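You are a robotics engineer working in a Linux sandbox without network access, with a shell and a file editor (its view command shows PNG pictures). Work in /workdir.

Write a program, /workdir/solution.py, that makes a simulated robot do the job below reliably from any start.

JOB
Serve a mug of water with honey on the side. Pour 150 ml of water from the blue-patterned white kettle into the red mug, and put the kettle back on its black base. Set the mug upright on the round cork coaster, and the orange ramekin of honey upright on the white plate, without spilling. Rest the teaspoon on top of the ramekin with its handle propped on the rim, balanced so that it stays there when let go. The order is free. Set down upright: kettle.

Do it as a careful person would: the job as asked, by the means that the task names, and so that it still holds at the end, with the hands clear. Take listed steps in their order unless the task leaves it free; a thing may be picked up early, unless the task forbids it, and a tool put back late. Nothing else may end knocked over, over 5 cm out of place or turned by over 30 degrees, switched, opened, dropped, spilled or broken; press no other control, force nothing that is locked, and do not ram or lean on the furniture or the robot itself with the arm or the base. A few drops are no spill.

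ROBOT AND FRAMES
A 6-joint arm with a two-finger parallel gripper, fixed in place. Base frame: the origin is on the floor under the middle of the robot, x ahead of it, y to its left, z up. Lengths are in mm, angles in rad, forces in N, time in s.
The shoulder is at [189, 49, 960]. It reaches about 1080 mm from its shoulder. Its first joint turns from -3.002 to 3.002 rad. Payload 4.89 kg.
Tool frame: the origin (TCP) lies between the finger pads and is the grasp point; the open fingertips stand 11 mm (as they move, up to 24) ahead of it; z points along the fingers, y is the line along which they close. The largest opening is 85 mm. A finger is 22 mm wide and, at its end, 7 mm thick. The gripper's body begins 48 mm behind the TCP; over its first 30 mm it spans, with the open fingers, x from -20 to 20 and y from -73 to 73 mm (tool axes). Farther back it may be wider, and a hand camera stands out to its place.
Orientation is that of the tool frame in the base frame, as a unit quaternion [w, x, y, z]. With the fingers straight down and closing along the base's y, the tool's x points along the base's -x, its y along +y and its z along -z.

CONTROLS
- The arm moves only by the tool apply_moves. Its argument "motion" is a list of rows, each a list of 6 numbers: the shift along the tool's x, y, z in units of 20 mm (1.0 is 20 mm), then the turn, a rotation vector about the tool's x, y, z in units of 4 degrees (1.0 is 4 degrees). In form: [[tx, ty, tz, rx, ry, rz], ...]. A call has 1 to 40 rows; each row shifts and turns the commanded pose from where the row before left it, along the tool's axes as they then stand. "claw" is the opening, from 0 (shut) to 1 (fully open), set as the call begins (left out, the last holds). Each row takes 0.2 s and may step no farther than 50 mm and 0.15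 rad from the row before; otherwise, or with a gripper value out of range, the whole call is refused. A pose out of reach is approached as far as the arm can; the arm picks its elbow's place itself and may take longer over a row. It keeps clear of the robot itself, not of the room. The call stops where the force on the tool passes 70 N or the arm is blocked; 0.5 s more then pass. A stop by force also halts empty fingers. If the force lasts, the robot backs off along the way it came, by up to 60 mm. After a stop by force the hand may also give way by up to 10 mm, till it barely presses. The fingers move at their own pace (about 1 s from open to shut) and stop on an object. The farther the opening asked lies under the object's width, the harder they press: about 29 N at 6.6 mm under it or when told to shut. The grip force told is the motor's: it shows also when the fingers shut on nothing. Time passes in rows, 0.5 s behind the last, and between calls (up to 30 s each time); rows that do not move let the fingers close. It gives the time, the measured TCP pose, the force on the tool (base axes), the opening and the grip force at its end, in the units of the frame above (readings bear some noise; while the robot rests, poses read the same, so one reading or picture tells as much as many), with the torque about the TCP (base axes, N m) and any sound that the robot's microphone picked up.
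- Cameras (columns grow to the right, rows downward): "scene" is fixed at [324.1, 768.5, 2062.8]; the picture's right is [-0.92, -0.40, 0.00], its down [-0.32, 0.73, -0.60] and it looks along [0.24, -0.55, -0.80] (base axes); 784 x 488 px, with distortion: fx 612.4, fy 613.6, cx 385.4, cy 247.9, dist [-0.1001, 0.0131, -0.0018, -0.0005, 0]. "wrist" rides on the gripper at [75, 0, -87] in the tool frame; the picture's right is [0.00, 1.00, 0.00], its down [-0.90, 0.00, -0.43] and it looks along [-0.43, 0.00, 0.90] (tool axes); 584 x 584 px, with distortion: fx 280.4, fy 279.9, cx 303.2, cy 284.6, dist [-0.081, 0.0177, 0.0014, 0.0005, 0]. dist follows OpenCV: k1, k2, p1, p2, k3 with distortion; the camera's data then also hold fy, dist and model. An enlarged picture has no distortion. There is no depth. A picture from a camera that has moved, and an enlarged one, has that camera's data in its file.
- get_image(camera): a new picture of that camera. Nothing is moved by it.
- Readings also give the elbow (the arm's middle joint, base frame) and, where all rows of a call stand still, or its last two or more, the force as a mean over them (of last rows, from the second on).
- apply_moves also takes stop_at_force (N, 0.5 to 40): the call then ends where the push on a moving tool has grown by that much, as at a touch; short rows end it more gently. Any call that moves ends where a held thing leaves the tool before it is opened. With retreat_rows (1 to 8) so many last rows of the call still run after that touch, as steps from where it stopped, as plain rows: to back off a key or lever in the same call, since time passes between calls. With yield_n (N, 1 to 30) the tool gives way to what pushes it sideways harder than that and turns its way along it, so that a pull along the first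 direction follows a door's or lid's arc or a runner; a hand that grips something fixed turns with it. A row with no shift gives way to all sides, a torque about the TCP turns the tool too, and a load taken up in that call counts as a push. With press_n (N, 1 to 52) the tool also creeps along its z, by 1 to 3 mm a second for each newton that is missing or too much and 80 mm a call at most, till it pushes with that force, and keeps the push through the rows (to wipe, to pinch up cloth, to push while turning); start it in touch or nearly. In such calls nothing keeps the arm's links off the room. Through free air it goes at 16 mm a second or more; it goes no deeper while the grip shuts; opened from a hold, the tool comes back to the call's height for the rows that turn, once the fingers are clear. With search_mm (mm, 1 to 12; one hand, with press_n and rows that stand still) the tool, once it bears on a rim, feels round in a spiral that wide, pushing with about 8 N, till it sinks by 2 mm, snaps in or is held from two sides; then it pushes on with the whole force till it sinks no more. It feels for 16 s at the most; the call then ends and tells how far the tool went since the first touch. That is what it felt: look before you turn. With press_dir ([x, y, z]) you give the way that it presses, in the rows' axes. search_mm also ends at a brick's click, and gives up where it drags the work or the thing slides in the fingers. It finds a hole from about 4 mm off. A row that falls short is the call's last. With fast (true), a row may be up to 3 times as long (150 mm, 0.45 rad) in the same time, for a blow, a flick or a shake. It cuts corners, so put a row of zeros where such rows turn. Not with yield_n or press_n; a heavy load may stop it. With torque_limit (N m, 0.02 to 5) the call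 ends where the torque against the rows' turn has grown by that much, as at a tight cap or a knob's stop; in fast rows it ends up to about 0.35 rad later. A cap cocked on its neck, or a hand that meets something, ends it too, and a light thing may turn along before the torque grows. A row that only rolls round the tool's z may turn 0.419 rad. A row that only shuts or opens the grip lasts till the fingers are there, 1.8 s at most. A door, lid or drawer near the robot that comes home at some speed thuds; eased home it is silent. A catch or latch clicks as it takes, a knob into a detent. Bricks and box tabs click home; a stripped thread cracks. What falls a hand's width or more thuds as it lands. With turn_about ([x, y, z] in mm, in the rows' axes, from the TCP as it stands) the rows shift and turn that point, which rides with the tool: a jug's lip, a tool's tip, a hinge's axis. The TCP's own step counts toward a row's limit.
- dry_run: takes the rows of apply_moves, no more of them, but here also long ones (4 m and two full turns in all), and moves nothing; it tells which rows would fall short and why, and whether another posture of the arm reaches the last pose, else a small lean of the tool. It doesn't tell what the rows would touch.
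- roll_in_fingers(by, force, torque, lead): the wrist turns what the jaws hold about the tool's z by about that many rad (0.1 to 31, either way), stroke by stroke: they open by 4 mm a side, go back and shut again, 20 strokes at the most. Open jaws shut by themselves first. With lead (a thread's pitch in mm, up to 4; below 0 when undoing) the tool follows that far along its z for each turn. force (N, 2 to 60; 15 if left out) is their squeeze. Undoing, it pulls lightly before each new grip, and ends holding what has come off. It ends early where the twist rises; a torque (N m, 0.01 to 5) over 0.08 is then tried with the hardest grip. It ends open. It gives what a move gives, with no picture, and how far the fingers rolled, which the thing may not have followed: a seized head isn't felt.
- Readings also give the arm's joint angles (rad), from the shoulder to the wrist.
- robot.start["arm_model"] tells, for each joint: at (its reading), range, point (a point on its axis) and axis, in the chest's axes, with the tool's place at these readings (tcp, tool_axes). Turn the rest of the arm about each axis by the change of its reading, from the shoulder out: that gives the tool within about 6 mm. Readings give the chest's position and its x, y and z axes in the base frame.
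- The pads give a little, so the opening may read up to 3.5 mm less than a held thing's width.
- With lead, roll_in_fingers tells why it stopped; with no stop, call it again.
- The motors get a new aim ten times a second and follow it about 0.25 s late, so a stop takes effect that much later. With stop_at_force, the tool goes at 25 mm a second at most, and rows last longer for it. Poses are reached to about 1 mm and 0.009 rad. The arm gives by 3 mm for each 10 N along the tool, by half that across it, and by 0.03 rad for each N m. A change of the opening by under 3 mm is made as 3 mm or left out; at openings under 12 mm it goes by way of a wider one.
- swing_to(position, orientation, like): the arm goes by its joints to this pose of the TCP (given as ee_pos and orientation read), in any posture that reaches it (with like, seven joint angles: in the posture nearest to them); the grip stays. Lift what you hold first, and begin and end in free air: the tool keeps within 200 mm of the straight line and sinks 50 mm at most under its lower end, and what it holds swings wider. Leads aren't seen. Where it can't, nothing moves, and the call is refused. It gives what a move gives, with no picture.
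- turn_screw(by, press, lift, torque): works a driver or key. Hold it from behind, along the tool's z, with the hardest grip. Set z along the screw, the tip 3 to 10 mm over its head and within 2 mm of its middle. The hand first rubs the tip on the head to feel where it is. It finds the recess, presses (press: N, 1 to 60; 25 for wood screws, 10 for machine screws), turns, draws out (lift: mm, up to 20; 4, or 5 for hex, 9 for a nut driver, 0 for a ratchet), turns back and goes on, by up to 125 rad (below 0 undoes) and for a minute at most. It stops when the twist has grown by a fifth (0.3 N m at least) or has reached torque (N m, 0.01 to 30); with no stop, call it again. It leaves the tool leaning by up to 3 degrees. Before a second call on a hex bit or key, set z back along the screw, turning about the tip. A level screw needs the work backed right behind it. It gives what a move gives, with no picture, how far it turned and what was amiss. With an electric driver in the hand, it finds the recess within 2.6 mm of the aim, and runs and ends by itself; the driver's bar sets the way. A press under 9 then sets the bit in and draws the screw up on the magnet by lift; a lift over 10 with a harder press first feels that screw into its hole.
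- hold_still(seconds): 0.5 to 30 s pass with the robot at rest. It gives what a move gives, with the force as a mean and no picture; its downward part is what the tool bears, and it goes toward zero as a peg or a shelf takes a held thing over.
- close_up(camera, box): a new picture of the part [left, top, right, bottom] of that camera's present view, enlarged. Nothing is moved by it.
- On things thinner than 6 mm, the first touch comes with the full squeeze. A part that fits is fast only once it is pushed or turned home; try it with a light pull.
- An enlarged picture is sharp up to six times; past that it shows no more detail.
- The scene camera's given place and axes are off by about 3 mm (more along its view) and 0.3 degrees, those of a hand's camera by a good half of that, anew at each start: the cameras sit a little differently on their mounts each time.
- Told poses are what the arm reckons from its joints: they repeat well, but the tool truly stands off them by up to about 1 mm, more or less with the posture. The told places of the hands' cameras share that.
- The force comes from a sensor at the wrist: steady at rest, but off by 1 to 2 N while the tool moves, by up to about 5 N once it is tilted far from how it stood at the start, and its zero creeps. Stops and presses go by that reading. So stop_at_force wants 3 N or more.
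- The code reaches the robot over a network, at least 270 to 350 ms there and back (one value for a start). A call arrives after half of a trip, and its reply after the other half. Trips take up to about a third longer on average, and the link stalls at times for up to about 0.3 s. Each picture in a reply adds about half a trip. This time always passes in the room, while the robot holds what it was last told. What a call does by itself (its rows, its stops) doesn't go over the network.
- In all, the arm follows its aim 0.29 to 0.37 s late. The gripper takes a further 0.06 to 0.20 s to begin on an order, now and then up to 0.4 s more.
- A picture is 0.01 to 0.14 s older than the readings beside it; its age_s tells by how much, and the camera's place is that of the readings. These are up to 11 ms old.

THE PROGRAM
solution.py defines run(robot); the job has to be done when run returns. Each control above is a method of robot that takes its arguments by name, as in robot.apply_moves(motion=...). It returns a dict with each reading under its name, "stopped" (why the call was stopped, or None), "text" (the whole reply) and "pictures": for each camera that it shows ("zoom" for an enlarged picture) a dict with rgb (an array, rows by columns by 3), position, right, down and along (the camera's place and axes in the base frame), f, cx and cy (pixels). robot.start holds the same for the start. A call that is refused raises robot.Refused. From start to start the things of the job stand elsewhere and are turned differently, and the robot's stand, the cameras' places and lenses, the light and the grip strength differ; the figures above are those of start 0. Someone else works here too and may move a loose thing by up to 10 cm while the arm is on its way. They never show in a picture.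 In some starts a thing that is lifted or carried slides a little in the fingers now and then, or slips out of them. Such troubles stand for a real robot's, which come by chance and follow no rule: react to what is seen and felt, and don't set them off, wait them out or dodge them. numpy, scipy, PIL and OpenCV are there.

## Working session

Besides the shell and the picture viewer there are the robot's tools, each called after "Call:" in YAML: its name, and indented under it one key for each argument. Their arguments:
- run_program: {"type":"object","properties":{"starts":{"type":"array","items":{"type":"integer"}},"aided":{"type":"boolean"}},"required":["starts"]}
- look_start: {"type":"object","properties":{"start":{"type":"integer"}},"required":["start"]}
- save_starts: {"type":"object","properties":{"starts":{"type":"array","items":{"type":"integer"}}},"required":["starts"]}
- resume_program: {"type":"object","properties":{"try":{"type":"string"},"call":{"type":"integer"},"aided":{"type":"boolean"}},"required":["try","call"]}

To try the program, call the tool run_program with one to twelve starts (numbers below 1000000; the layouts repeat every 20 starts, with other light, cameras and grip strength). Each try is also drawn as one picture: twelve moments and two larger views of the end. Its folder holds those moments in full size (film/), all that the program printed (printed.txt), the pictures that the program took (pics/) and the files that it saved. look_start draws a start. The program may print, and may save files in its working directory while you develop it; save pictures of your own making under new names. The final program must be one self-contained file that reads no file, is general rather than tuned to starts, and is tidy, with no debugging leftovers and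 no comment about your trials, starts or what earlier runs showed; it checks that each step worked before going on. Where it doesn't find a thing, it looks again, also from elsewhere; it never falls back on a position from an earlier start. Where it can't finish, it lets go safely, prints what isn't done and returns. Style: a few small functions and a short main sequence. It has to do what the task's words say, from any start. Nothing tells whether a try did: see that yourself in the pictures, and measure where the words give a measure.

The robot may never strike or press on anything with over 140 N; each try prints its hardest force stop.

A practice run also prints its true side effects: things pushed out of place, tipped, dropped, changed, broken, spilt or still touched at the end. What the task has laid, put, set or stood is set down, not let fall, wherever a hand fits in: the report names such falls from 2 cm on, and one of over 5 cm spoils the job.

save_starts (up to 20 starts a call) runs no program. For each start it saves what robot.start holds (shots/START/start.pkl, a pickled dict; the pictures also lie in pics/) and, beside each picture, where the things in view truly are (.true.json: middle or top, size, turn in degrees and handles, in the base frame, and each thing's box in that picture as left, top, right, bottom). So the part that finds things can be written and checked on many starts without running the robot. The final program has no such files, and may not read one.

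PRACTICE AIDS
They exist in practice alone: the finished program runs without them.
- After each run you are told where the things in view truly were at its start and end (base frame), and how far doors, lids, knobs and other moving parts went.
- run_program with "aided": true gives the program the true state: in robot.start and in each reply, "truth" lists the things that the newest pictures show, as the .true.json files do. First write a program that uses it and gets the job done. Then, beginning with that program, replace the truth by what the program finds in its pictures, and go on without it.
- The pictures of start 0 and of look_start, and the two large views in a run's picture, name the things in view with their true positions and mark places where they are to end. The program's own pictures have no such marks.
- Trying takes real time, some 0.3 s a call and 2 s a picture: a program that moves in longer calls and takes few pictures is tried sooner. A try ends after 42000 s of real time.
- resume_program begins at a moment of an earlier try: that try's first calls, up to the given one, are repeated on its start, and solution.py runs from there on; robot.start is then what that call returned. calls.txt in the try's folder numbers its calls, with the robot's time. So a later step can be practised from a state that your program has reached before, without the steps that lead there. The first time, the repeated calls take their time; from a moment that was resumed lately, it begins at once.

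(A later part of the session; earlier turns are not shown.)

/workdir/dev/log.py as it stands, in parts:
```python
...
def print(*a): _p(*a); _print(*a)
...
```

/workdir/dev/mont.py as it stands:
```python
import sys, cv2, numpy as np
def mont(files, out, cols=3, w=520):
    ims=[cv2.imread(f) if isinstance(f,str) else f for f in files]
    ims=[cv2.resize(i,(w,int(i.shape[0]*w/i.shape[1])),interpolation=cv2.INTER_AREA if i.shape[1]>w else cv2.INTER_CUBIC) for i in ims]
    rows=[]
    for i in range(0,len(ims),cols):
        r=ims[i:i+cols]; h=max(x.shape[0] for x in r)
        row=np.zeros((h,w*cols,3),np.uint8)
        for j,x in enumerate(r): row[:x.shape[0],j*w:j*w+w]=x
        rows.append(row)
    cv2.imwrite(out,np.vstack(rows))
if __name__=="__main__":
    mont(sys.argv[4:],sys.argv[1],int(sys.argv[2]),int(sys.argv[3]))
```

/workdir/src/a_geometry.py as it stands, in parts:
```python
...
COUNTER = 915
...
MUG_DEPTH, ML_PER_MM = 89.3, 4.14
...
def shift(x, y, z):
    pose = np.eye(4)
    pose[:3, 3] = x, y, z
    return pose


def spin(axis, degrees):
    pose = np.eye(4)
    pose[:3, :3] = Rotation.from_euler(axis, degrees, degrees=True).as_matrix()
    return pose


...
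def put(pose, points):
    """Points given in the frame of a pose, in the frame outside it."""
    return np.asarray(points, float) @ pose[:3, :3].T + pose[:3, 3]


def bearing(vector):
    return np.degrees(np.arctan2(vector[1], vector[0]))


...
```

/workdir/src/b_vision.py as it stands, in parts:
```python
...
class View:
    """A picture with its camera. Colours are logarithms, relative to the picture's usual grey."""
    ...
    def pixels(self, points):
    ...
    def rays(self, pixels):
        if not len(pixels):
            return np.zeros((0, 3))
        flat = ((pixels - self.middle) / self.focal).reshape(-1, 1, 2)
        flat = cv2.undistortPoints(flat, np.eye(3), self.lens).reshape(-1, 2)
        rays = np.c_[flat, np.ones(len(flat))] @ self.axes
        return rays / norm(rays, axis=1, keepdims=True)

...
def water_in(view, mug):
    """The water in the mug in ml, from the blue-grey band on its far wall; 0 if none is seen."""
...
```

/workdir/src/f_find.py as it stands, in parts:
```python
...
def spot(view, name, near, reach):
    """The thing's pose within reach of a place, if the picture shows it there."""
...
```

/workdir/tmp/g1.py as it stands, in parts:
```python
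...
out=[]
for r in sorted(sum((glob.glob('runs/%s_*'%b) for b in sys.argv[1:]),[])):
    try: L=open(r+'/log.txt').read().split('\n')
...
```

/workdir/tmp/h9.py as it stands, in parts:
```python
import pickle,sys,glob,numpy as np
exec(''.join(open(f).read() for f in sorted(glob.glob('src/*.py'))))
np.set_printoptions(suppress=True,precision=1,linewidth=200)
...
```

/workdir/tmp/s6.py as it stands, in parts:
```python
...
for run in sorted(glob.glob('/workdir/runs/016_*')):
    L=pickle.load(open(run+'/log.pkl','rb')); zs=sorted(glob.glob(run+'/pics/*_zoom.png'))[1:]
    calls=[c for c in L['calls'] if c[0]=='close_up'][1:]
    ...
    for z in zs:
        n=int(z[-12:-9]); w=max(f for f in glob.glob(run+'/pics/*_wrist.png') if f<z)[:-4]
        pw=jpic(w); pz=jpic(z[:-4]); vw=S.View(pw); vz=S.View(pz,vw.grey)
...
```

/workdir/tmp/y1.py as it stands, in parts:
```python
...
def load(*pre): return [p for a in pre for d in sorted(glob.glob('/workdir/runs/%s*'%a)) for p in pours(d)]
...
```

View /workdir/runs/026_start1048/film.png

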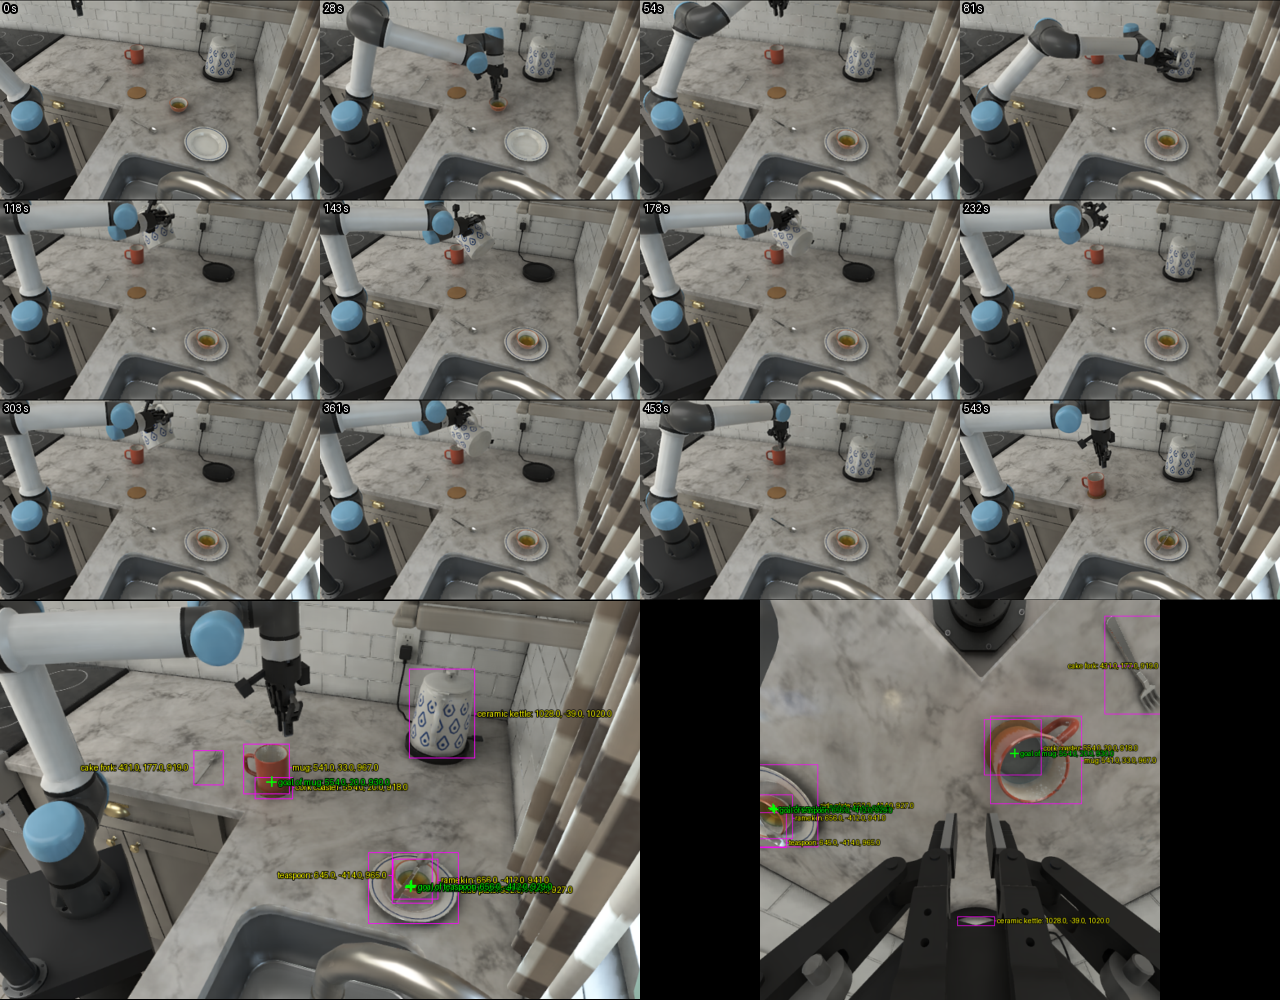

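```bash
cd /workdir; for s in 1046 1048; do echo == $s; tail -62 runs/026_start$s/calls.txt | awk '{printf "%s:%s:%s  ",$1,$2,substr($4,1,5)} END{print ""}'; ls runs/026_start$s/pics/*.png | tail -36 | xargs -n1 basename | tr '\n' ' '; echo; done
python3 dev/mont.py tmp/s1046.png 8 240 $(ls runs/026_start1046/pics/*.png | tail -32); python3 dev/mont.py tmp/s1048.png 8 240 $(ls runs/026_start1048/pics/*.png | tail -32)
```

```text
== 1046
196:448.8:get_i  197:451.1:apply  198:451.5:get_i  199:452.1:close  200:452.9:close  201:455.0:apply  202:455.4:get_i  203:456.0:close  204:456.7:close  205:459.6:apply  206:462.4:apply  207:463.6:apply  208:465.9:apply  209:468.5:apply  210:470.7:apply  211:472.5:apply  212:475.1:apply  213:475.5:get_i  214:478.0:apply  215:478.4:get_i  216:478.9:close  217:479.7:close  218:481.8:apply  219:482.3:get_i  220:482.8:close  221:483.5:close  222:486.4:apply  223:489.4:apply  224:490.6:apply  225:492.7:apply  226:495.3:apply  227:497.5:apply  228:499.4:apply  229:501.9:apply  230:502.2:get_i  231:504.7:apply  232:505.1:get_i  233:505.8:close  234:506.6:close  235:507.4:close  236:508.0:close  237:508.7:close  238:510.8:apply  239:511.2:get_i  240:511.7:close  241:512.4:close  242:515.3:apply  243:518.3:apply  244:519.5:apply  245:521.7:apply  246:524.5:apply  247:528.0:apply  248:528.4:get_i  249:530.2:apply  250:535.2:apply  251:537.5:apply  252:539.3:apply  253:542.4:apply  254:542.8:get_i  255:543.4:close  256:544.0:close  257:547.2:apply  
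207_wrist.png 208_zoom.png 210_wrist.png 212_wrist.png 214_wrist.png 221_wrist.png 227_wrist.png 229_wrist.png 231_wrist.png 233_wrist.png 234_zoom.png 235_zoom.png 238_wrist.png 239_zoom.png 240_zoom.png 249_wrist.png 251_wrist.png 252_zoom.png 253_zoom.png 256_wrist.png 257_zoom.png 258_zoom.png 267_wrist.png 269_wrist.png 271_zoom.png 272_zoom.png 273_zoom.png 274_zoom.png 275_zoom.png 277_wrist.png 278_zoom.png 279_zoom.png 286_wrist.png 293_wrist.png 294_zoom.png 295_zoom.png 
== 1048
196:436.0:close  197:438.6:apply  198:438.9:get_i  199:442.0:apply  200:442.3:get_i  201:444.3:apply  202:444.7:get_i  203:446.1:apply  204:448.5:apply  205:450.9:apply  206:453.3:apply  207:455.7:apply  208:457.6:apply  209:460.0:apply  210:460.3:get_i  211:463.3:apply  212:463.6:get_i  213:466.1:apply  214:466.4:get_i  215:467.8:apply  216:470.2:apply  217:472.6:apply  218:475.6:apply  219:478.4:apply  220:478.7:get_i  221:481.2:apply  222:484.7:apply  223:486.9:apply  224:488.7:apply  225:490.5:apply  226:490.9:get_i  227:494.6:apply  228:494.9:get_i  229:496.3:apply  230:496.6:get_i  231:499.5:apply  232:499.8:get_i  233:500.3:close  234:500.9:close  235:501.6:close  236:502.2:close  237:502.9:close  238:505.5:apply  239:505.9:get_i  240:506.4:close  241:506.9:close  242:509.8:apply  243:512.6:apply  244:513.8:apply  245:516.0:apply  246:518.9:apply  247:523.3:apply  248:523.6:get_i  249:525.6:apply  250:530.4:apply  251:532.6:apply  252:534.4:apply  253:536.3:apply  254:536.6:get_i  255:537.1:close  256:537.7:close  257:542.5:apply  
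202_wrist.png 204_wrist.png 206_wrist.png 209_wrist.png 211_wrist.png 214_wrist.png 215_wrist.png 219_wrist.png 221_wrist.png 223_wrist.png 227_wrist.png 232_wrist.png 233_zoom.png 235_wrist.png 237_wrist.png 239_wrist.png 248_wrist.png 250_wrist.png 252_wrist.png 259_wrist.png 265_wrist.png 267_wrist.png 269_wrist.png 271_wrist.png 272_zoom.png 273_zoom.png 274_zoom.png 275_zoom.png 276_zoom.png 279_wrist.png 280_zoom.png 281_zoom.png 288_wrist.png 295_wrist.png 296_zoom.png 297_zoom.png 
```

View /workdir/tmp/s1046.png

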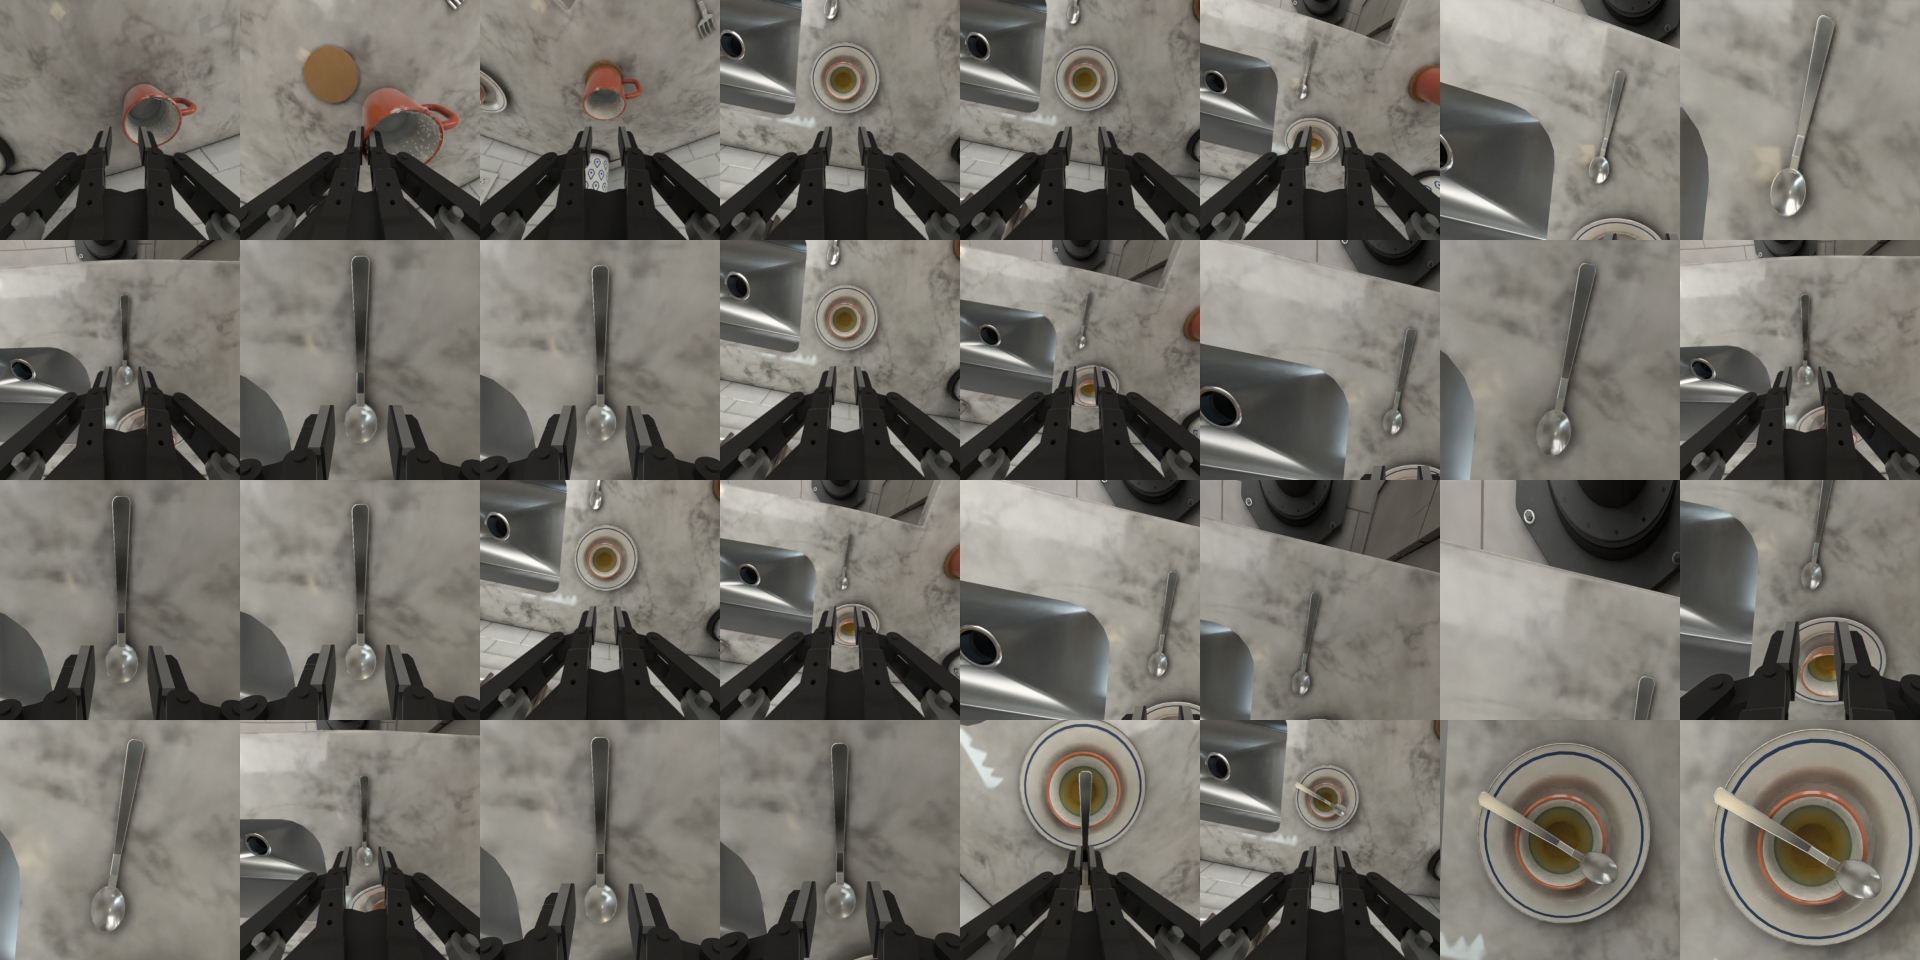

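View /workdir/tmp/s1048.png

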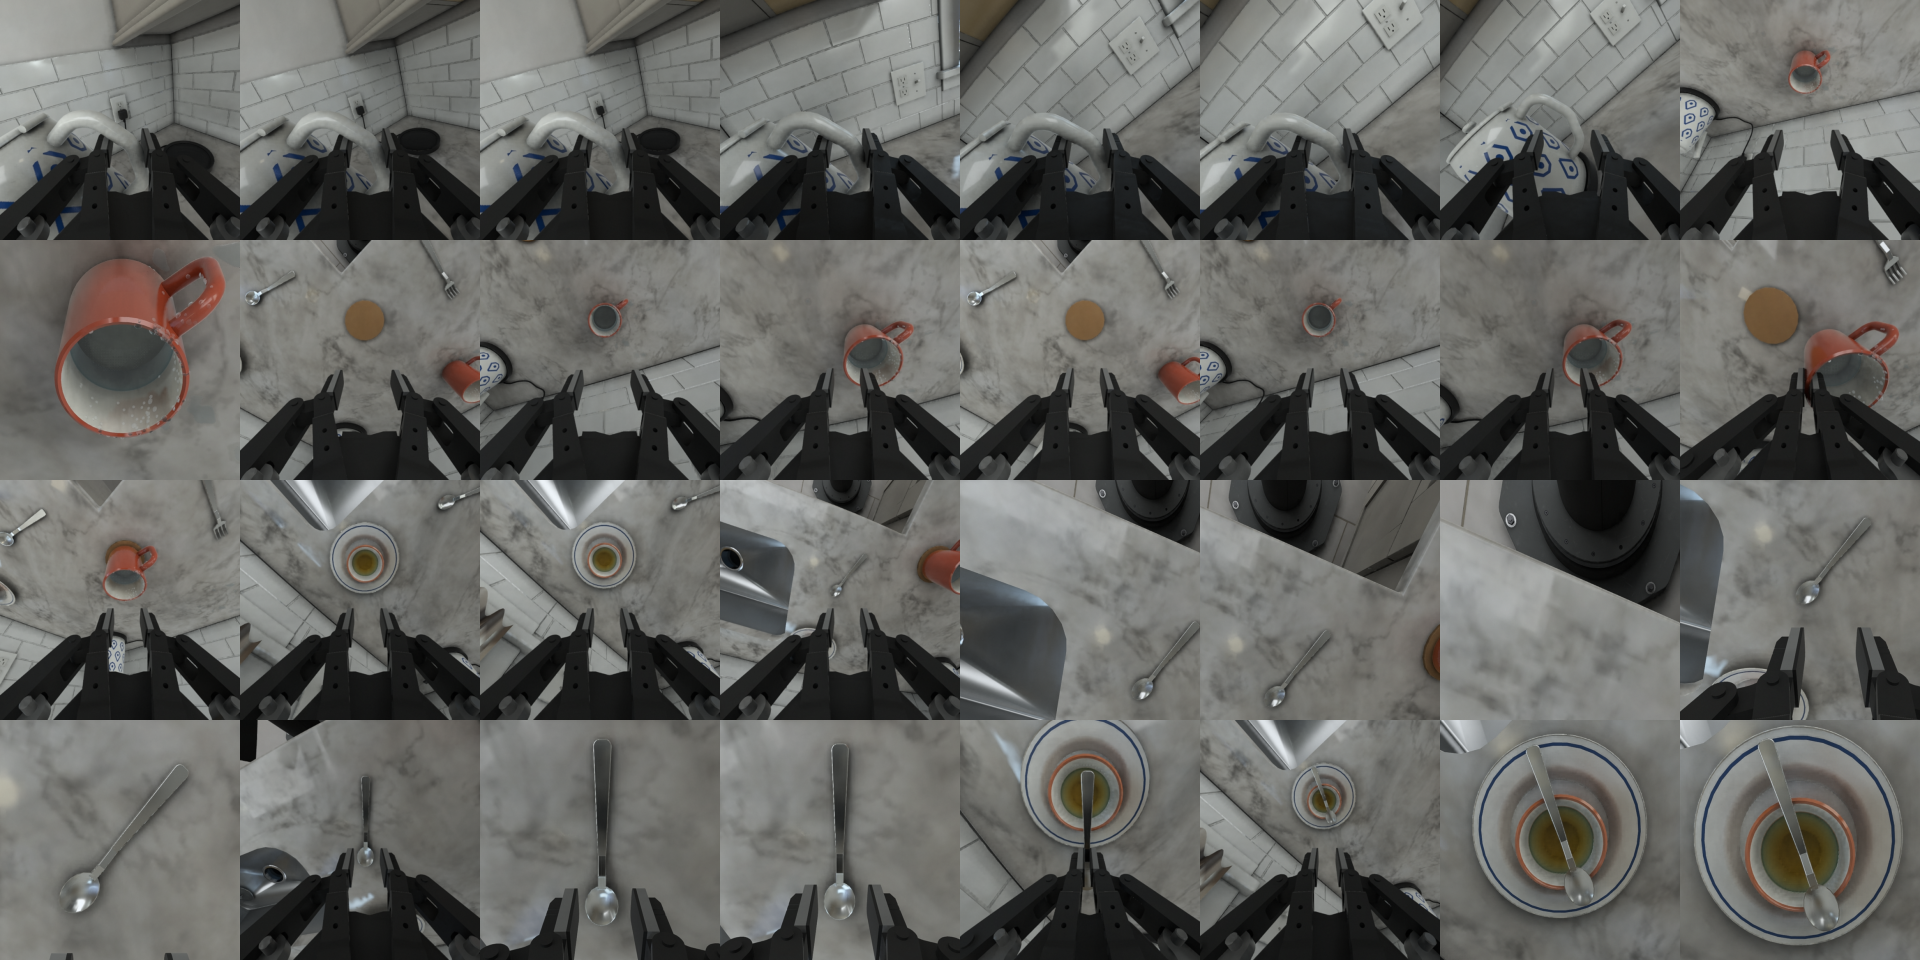

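```bash
cd /workdir; grep -n -B6 -E "left the tool|spoon is not in the hand" runs/02[35]*/log.txt | grep -E "apply_moves|pick_up|Trouble" | cut -c1-250
cat > tmp/k2.py <<'E'
import glob,json,re,numpy as np,cv2
from PIL import Image
exec(''.join(open(f).read() for f in sorted(glob.glob('src/*.py'))))
import sys
tiles=[];ends=[]
for r in sorted(glob.glob('runs/%s_*'%sys.argv[1])):
    fs=sorted(glob.glob(r+'/pics/*_zoom.png')); pick=None
    for f in fs:
        j=json.load(open(f[:-3]+'json')); el=np.degrees(np.arcsin(-j['along'][2]))
        im=np.array(Image.open(f).convert('RGB')).astype(int)
        red=((im[...,0]>1.5*im[...,1])&(im[...,0]>60)).mean()
        if red>0.08: pick=(f,j)
    f,j=pick; im=np.array(Image.open(f).convert('RGB')); j['rgb']=im
    w=sorted(g for g in glob.glob(r+'/pics/*_wrist.png') if g<f)[-1]; jw=json.load(open(w[:-3]+'json')); jw['rgb']=np.array(Image.open(w).convert('RGB'))
    v=View(j,grey=View(jw).grey)
    ray=v.rays(np.array([[im.shape[1]/2,im.shape[0]/2]]))[0]; c=v.eye+ray*(COUNTER+70-v.eye[2])/ray[2]
    mug=spot(v,'mug',shift(c[0],c[1],COUNTER),15); ml=water_in(v,mug)
    far=shift(*mug[:3,3])@spin('z',bearing(mug[:3,3]-v.eye)); im=np.clip(im*1.5,0,255).astype(np.uint8)
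    for q,col in ((135,(0,200,0)),(150,(255,255,0)),(165,(255,0,255))):
        z=93-MUG_DEPTH+q/ML_PER_MM
        for t in (-40,-20,0,20,40):
            p=v.pixels(np.array([put(far@spin('z',t+d),(36.4,0,z)) for d in (-2,2)])).astype(int); cv2.line(im,tuple(p[0].tolist()),tuple(p[1].tolist()),col,1)
    p=v.pixels(put(far,(36.4,0,45))).astype(int); h=im.shape[0]//4
    t=cv2.resize(im[max(0,p[1]-h):p[1]+h,max(0,p[0]-h):p[0]+h],(400,400)); cv2.putText(t,'%s %.0f'%(r[-4:],ml),(5,25),0,.8,(255,255,255),2); tiles.append(t)
    e=np.array(Image.open(sorted(glob.glob(r+'/film/*.png'))[-1]).convert('RGB')); e=cv2.resize(e,(480,int(480*e.shape[0]/e.shape[1])))
    s=cv2.resize(np.array(Image.open(fs[-1]).convert('RGB')),(150,150)); e[-150:,:150]=s; cv2.putText(e,r[-4:],(5,25),0,.8,(255,255,0),2); ends.append(e)
    print(r,f[-12:],round(ml))
for name,T in (('water',tiles),('ends',ends)):
    T=T+[0*T[0]]*(-len(T)%4); Image.fromarray(np.vstack([np.hstack(T[i:i+4]) for i in range(0,len(T),4)])).save('tmp/%s.png'%name)
E
python3 tmp/k2.py 026
```

```text
runs/023_start1000/log.txt-183-227 448.0     apply_moves  None [444.7, -115.1, 950.2] F [-0.7, -0.3, 0.8] gap 20.1 0.1 []
runs/023_start1000/log.txt-184-228 450.6     apply_moves STOP stopped in row 8: the force on the tool changed by as much as was asked; the commanded pose now lies on the row's line, as far along as the tool got [445.0, -115.2, 942.7] F [-0.7, -0.3, 1
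runs/023_start1000/log.txt-185-230 454.2     apply_moves  None [445.2, -115.2, 944.9] F [-0.8, 0.1, 0.4] gap 0.0 28.2 []
runs/023_start1000/log.txt:186:231 457.1 Trouble: the spoon is not in the hand
runs/023_start1001/log.txt-198-246 448.1     apply_moves  None [570.9, -222.1, 950.0] F [-0.3, 0.1, 0.9] gap 20.0 0.1 []
runs/023_start1001/log.txt-199-247 450.8     apply_moves STOP stopped in row 9: the force on the tool changed by as much as was asked; the commanded pose now lies on the row's line, as far along as the tool got [570.6, -222.0, 938.9] F [-0.6, 0.1, 0.
runs/023_start1001/log.txt-200-249 454.1     apply_moves  None [571.1, -222.5, 941.4] F [-0.2, -0.1, 0.8] gap 6.4 27.9 []
runs/023_start1001/log.txt:201:250 456.7     apply_moves STOP stopped in row 9: the held thing left the tool; the commanded pose is now the measured one [570.9, -222.0, 1006.6] F [-0.6, 0.2, 0.3] gap 0.0 22.7 []
runs/023_start1001/log.txt:202:250 456.7 Trouble: the arm fell short: stopped in row 9: the held thing left the tool; the commanded pose is now the measured one
runs/023_start1015/log.txt-177-218 410.4     apply_moves  None [602.8, -165.7, 950.1] F [0.6, 0.0, 0.7] gap 20.0 0.1 []
runs/023_start1015/log.txt-178-219 413.1     apply_moves STOP stopped in row 10: the force on the tool changed by as much as was asked; the commanded pose now lies on the row's line, as far along as the tool got [602.9, -165.6, 939.6] F [0.7, -0.3, 0
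runs/023_start1015/log.txt-179-221 416.4     apply_moves  None [602.9, -165.6, 941.6] F [0.5, -0.1, -0.3] gap 6.4 42.3 []
runs/023_start1015/log.txt:180:222 418.6     apply_moves STOP stopped in row 8: the held thing left the tool; the commanded pose is now the measured one [602.9, -165.7, 993.8] F [0.6, 0.0, -0.3] gap 0.0 33.6 []
runs/023_start1015/log.txt:181:222 418.6 Trouble: the arm fell short: stopped in row 8: the held thing left the tool; the commanded pose is now the measured one
runs/026_start1040 246_zoom.png 151Traceback (most recent call last):
  File "/workdir/tmp/k2.py", line 13, in <module>
    f,j=pick; im=np.array(Image.open(f).convert('RGB')); j['rgb']=im
    ^^^
TypeError: cannot unpack non-iterable NoneType object
```

```bash
cd /workdir; sed -i 's/red=((im\[...,0\]>1.5\*im\[...,1\])&(im\[...,0\]>60)).mean()/red=((im[...,0]>1.35*im[...,1])\&(im[...,0]>50)).mean()/; s/if red>0.08/if red>0.07/' tmp/k2.py; python3 tmp/k2.py 026
cat > tmp/k3.py <<'E'
import pickle,glob,numpy as np
for r in sorted(glob.glob('runs/02[35]*/log.pkl')):
    C=pickle.load(open(r,'rb'))['calls']; out=[]
    for i,(n,kw,res) in enumerate(C):
        if kw.get('claw')==0 and res['ee_pos'][2]<950 and i>100:
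            t=C[i-2][2]; nx=C[i+1][2]
            w,x,y,z=res['orientation']; pitch=np.degrees(np.arccos(min(1,2*(x*x+y*y)-1)))
            out.append('touch %.1f Fz %.1f grip %.1f pitch %.0f gap %.1f F %.0f -> gap %.1f %s'%(t['ee_pos'][2],t['force'][2],res['ee_pos'][2],pitch,res['finger_gap'],res['finger_force'],nx['finger_gap'],'SLIP' if nx['stopped'] else ''))
    print(r[5:18],' | '.join(out))
E
python3 tmp/k3.py
```

```text
runs/026_start1040 246_zoom.png 151
runs/026_start1041 320_zoom.png 149
023_start1000 touch 942.7 Fz 1.1 grip 944.9 pitch 0 gap 0.0 F 28 -> gap 0.0  | touch 938.9 Fz 1.1 grip 941.0 pitch 0 gap 6.5 F 34 -> gap 6.5 
023_start1001 touch 938.9 Fz 0.7 grip 941.4 pitch 2 gap 6.4 F 28 -> gap 0.0 SLIP | touch 939.1 Fz 0.6 grip 941.0 pitch 3 gap 6.4 F 28 -> gap 6.4 
023_start1002 touch 938.8 Fz 1.5 grip 941.2 pitch 0 gap 6.5 F 43 -> gap 6.5 
023_start1006 touch 939.0 Fz 0.9 grip 941.2 pitch 3 gap 6.4 F 33 -> gap 6.4 
023_start1008 touch 939.3 Fz 0.3 grip 941.7 pitch 0 gap 6.5 F 34 -> gap 6.5 
023_start1009 touch 939.1 Fz 0.3 grip 941.2 pitch 0 gap 6.5 F 42 -> gap 6.5 
023_start1010 
023_start1011 touch 938.9 Fz 1.1 grip 941.1 pitch 0 gap 6.4 F 22 -> gap 6.4 
023_start1013 touch 939.2 Fz 1.1 grip 941.4 pitch 0 gap 6.5 F 30 -> gap 6.5 
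023_start1015 touch 939.6 Fz 0.3 grip 941.6 pitch 0 gap 6.4 F 42 -> gap 0.0 SLIP | touch 939.6 Fz 0.3 grip 941.4 pitch 3 gap 6.4 F 42 -> gap 6.4 
023_start1017 touch 939.6 Fz 0.5 grip 941.8 pitch 0 gap 6.3 F 20 -> gap 6.3 
023_start1019 touch 939.1 Fz 1.3 grip 940.9 pitch 0 gap 6.4 F 36 -> gap 6.4 
025_start1021 touch 939.1 Fz 0.7 grip 941.4 pitch 0 gap 6.3 F 32 -> gap 6.3 
025_start1023 touch 939.2 Fz 0.6 grip 941.1 pitch 0 gap 6.5 F 26 -> gap 6.5 
025_start1024 touch 938.9 Fz 0.3 grip 941.0 pitch 0 gap 6.4 F 36 -> gap 6.4 
025_start1025 touch 939.2 Fz 0.3 grip 941.2 pitch 3 gap 6.3 F 34 -> gap 6.3 
025_start1027 touch 939.0 Fz 0.5 grip 940.8 pitch 2 gap 6.5 F 21 -> gap 6.5 
025_start1030 touch 938.7 Fz 1.9 grip 941.0 pitch 3 gap 6.4 F 20 -> gap 6.4 
025_start1032 touch 938.9 Fz 1.1 grip 940.8 pitch 0 gap 6.5 F 32 -> gap 6.5 
025_start1033 touch 939.5 Fz 1.0 grip 941.4 pitch 2 gap 6.4 F 35 -> gap 6.4 
025_start1034 touch 939.2 Fz 1.0 grip 941.2 pitch 0 gap 6.5 F 33 -> gap 6.5 
025_start1036 touch 938.6 Fz 0.9 grip 940.9 pitch 3 gap 6.5 F 29 -> gap 6.5 
025_start1037 touch 938.7 Fz 1.4 grip 941.0 pitch 2 gap 6.4 F 29 -> gap 6.4 
025_start1038 touch 939.1 Fz 1.0 grip 941.2 pitch 0 gap 6.5 F 39 -> gap 6.5 Traceback (most recent call last):
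  File "/workdir/tmp/k2.py", line 17, in <module>
    mug=spot(v,'mug',shift(c[0],c[1],COUNTER),15); ml=water_in(v,mug)
                                                      ~~~~~~~~^^^^^^^
  File "<string>", line 226, in water_in
TypeError: 'NoneType' object is not subscriptable
```

```bash
cd /workdir; python3 - <<'E'
s=open('tmp/k2.py').read()
a=s.index("    for f in fs:"); b=s.index("    far=shift")
s=s[:a]+'''    for f in fs[::-1]:
        j=json.load(open(f[:-3]+'json')); im=np.array(Image.open(f).convert('RGB')); j['rgb']=im
        w=sorted(g for g in glob.glob(r+'/pics/*_wrist.png') if g<f)[-1]; jw=json.load(open(w[:-3]+'json')); jw['rgb']=np.array(Image.open(w).convert('RGB'))
        v=View(j,grey=View(jw).grey)
        ray=v.rays(np.array([[im.shape[1]/2,im.shape[0]/2]]))[0]; c=v.eye+ray*(COUNTER+70-v.eye[2])/ray[2]
        if c[1]<200: continue
        mug=spot(v,'mug',shift(c[0],c[1],COUNTER),15)
        if mug is not None: break
    ml=water_in(v,mug)
'''+s[b:]
open('tmp/k2.py','w').write(s)
E
python3 tmp/k2.py 026
```

```text
runs/026_start1040 246_zoom.png 151
runs/026_start1041 320_zoom.png 149
runs/026_start1042 299_zoom.png 146
runs/026_start1046 208_zoom.png 145
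runs/026_start1048 233_zoom.png 165
runs/026_start1049 470_zoom.png 149
runs/026_start1050 230_zoom.png 148
runs/026_start1051 245_zoom.png 147
runs/026_start1053 250_zoom.png 143
runs/026_start1055 379_zoom.png 151
runs/026_start1057 256_zoom.png 146
runs/026_start1059 219_zoom.png 142
```

View /workdir/tmp/water.png

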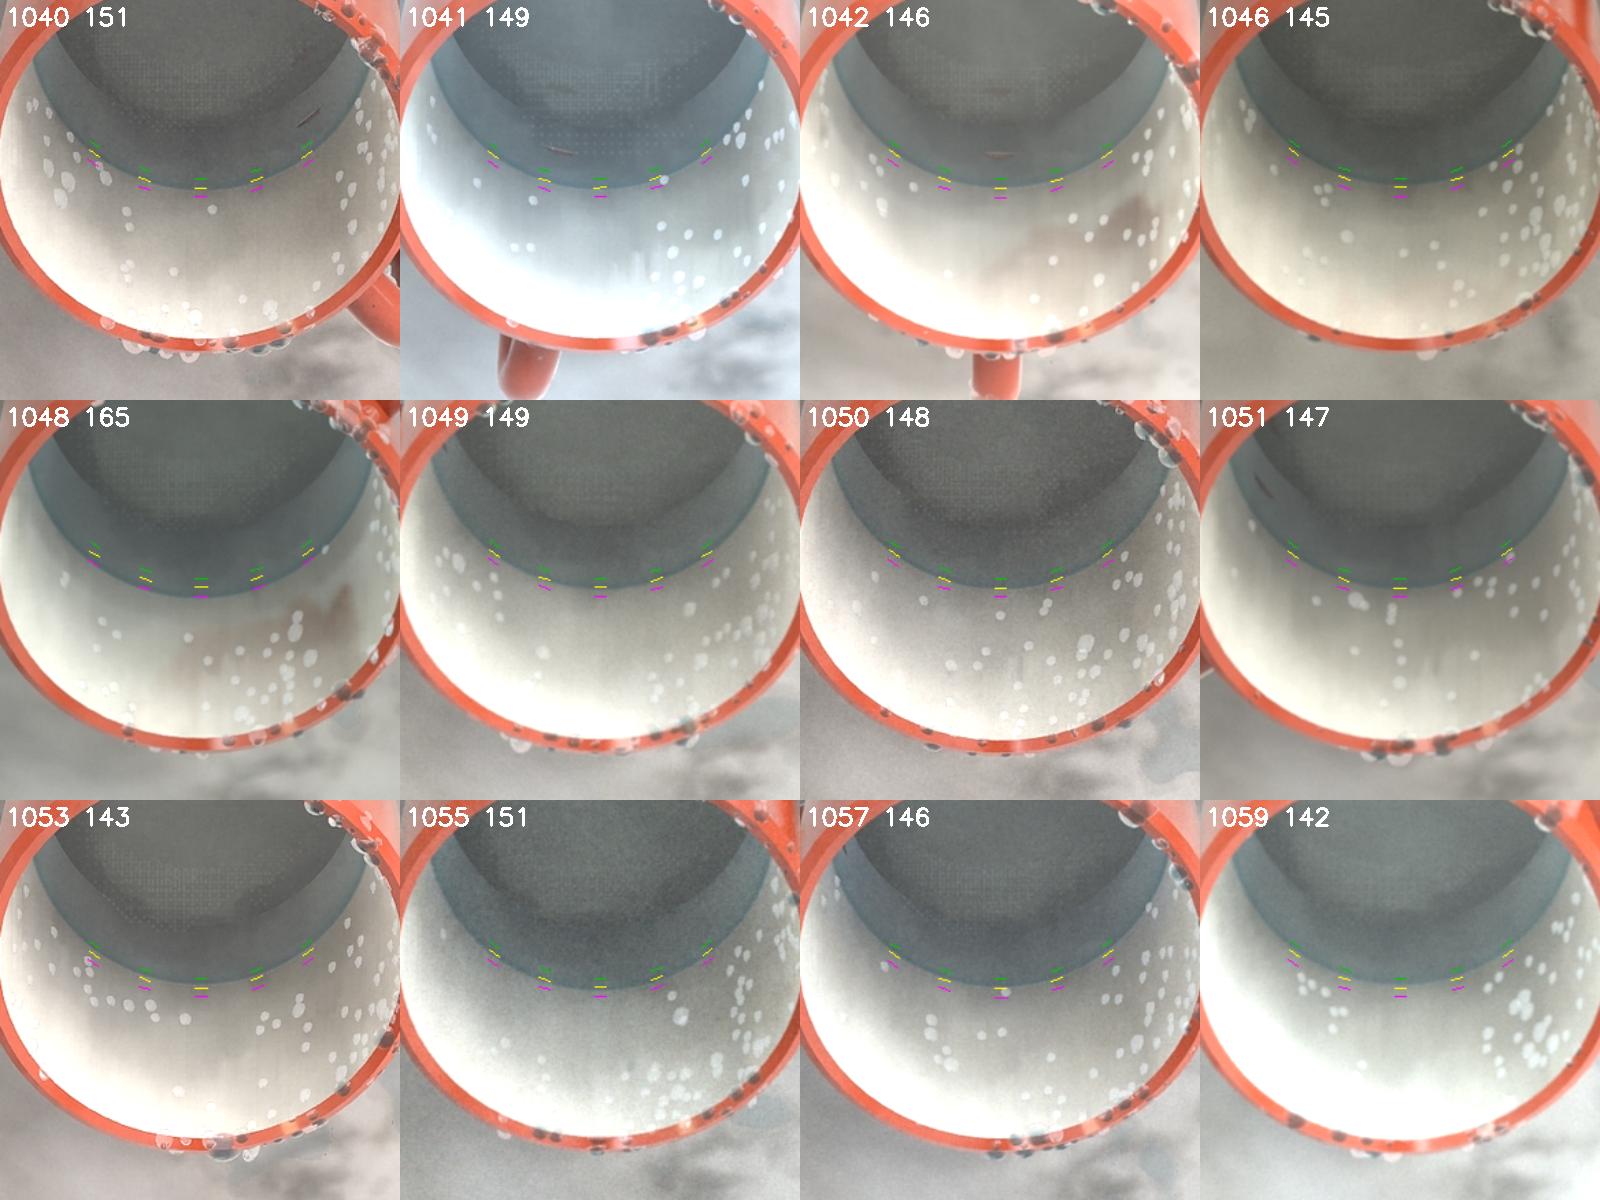

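View /workdir/tmp/ends.png

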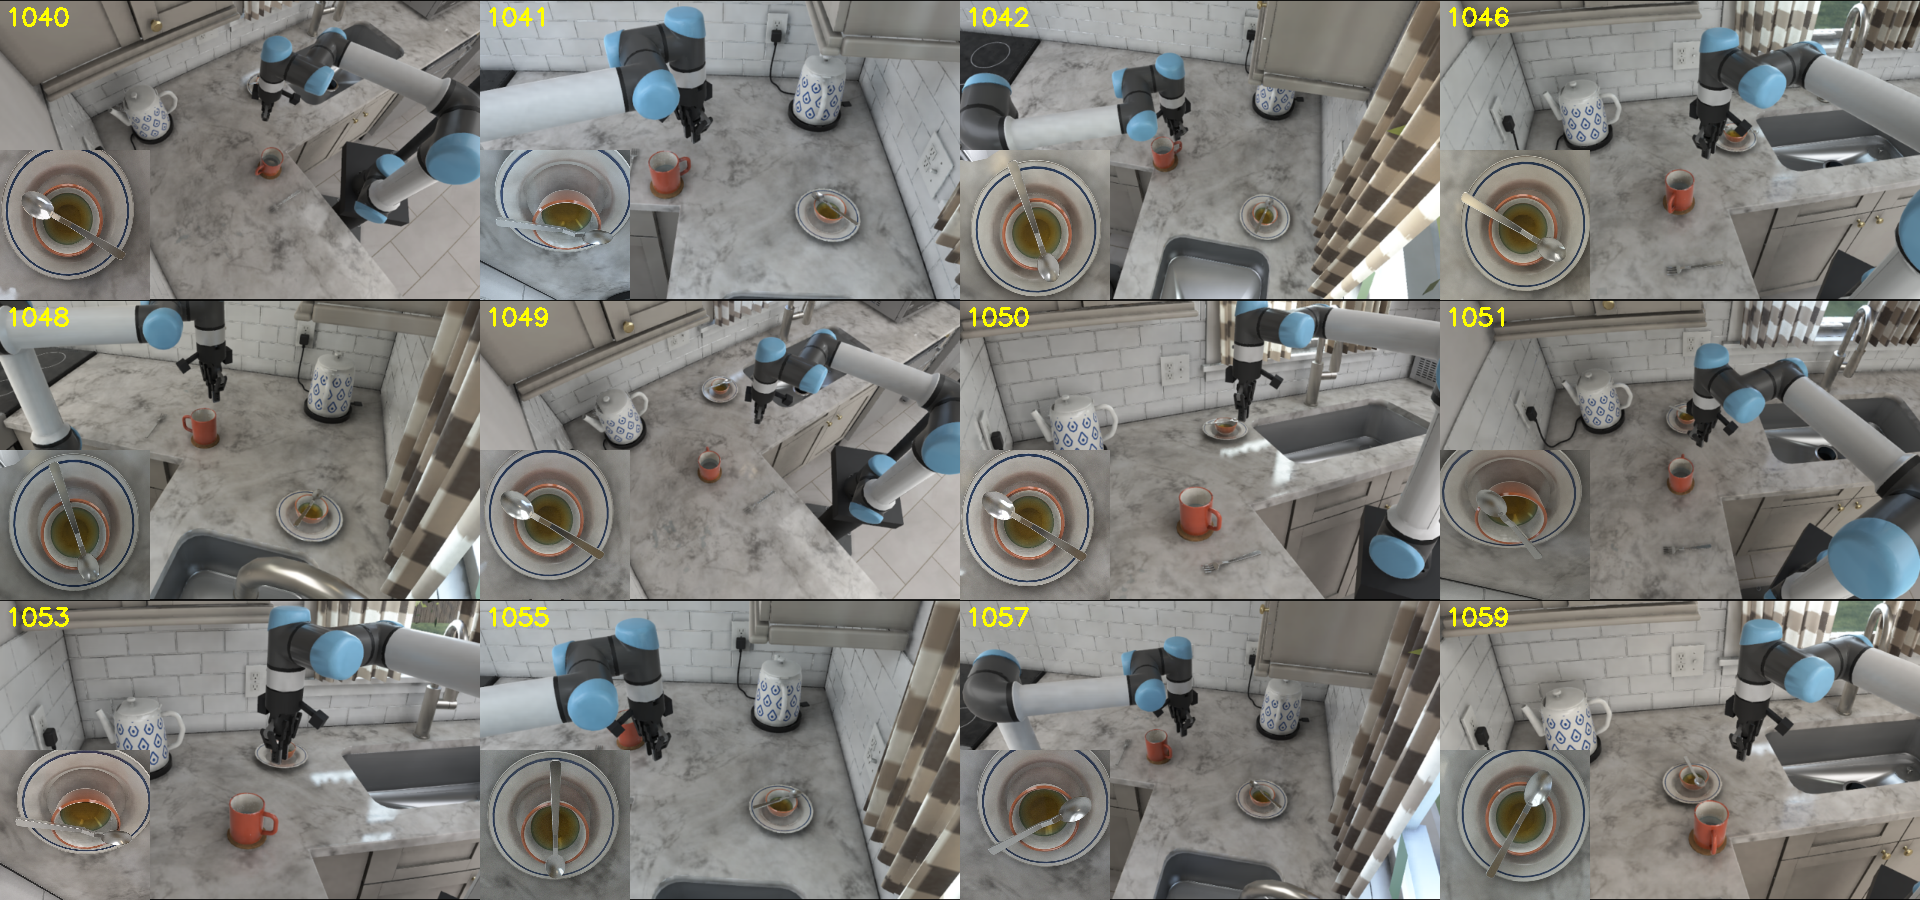

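```bash
cd /workdir; cat > tmp/k4.py <<'E'
import re,glob,numpy as np
rows=[]
for r in sorted(glob.glob('runs/02[35]*/log.txt')):
    seq=[];b=None;aim=None
    for l in open(r):
        if '== pour ' in l: m=re.search(r'\[(.+)\]',l); aim=float(m[1]) if m else None
        if 'BRIM' in l: b=float(l.split()[-1])
        if 'WATER' in l and b: seq.append((b,float(l.split()[3]),aim)); b=None
    out=[]
    for k,(p,q) in enumerate(zip(seq,seq[1:])):
        if p[1]==0: continue
        e=q[1]-p[1]-21.6*(q[0]-p[0]); out.append('%s %.0f->%.0f dB %.2f (aim-B %+.2f) err %+.0f'%('first' if p[2] is None else 'later',p[1],q[1],q[0]-p[0],q[2]-q[0],e)); rows.append((p[2] is None,e))
    print(r[5:18],' | '.join(out))
for f in (True,False):
    e=[x for k,x in rows if k==f]; print('first' if f else 'later',len(e),np.mean(e).round(1),np.std(e).round(1))
E
python3 tmp/k4.py
```

```text
023_start1000 first 72->149 dB 3.68 (aim-B -0.06) err -2
023_start1001 first 82->156 dB 3.01 (aim-B +0.09) err +9
023_start1002 first 68->150 dB 3.90 (aim-B -0.08) err -1
023_start1006 first 93->148 dB 2.52 (aim-B +0.15) err +0
023_start1008 first 30->138 dB 5.65 (aim-B -0.09) err -14 | later 138->154 dB 0.08 (aim-B +0.13) err +15
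023_start1009 first 85->134 dB 2.80 (aim-B +0.21) err -12 | later 134->163 dB 0.48 (aim-B +0.03) err +19
023_start1010 
023_start1011 first 85->156 dB 2.84 (aim-B +0.15) err +10
023_start1013 first 94->163 dB 2.67 (aim-B -0.13) err +11
023_start1015 first 43->150 dB 5.01 (aim-B -0.06) err -1
023_start1017 first 64->128 dB 3.94 (aim-B +0.00) err -22 | later 128->147 dB 0.53 (aim-B -0.03) err +8
023_start1019 first 108->137 dB 2.09 (aim-B -0.18) err -16 | later 137->142 dB -0.13 (aim-B +0.35) err +8
025_start1021 first 74->149 dB 3.19 (aim-B +0.11) err +7
025_start1023 first 86->149 dB 2.84 (aim-B -0.10) err +2
025_start1024 first 16->143 dB 6.13 (aim-B -0.13) err -5
025_start1025 first 80->146 dB 3.01 (aim-B +0.02) err +1
025_start1027 first 91->159 dB 2.66 (aim-B -0.17) err +10
025_start1030 
025_start1032 first 58->134 dB 3.75 (aim-B +0.25) err -6 | later 134->143 dB 0.25 (aim-B +0.10) err +4
025_start1033 first 57->148 dB 4.10 (aim-B -0.05) err +3
025_start1034 first 57->145 dB 3.99 (aim-B +0.05) err +2
025_start1036 first 75->152 dB 3.02 (aim-B +0.21) err +12
025_start1037 first 84->130 dB 2.83 (aim-B +0.01) err -16 | later 130->150 dB 0.25 (aim-B +0.06) err +15
025_start1038 first 59->154 dB 3.90 (aim-B +0.06) err +11
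first 22 -0.8 9.8
later 6 11.5 5.1
```

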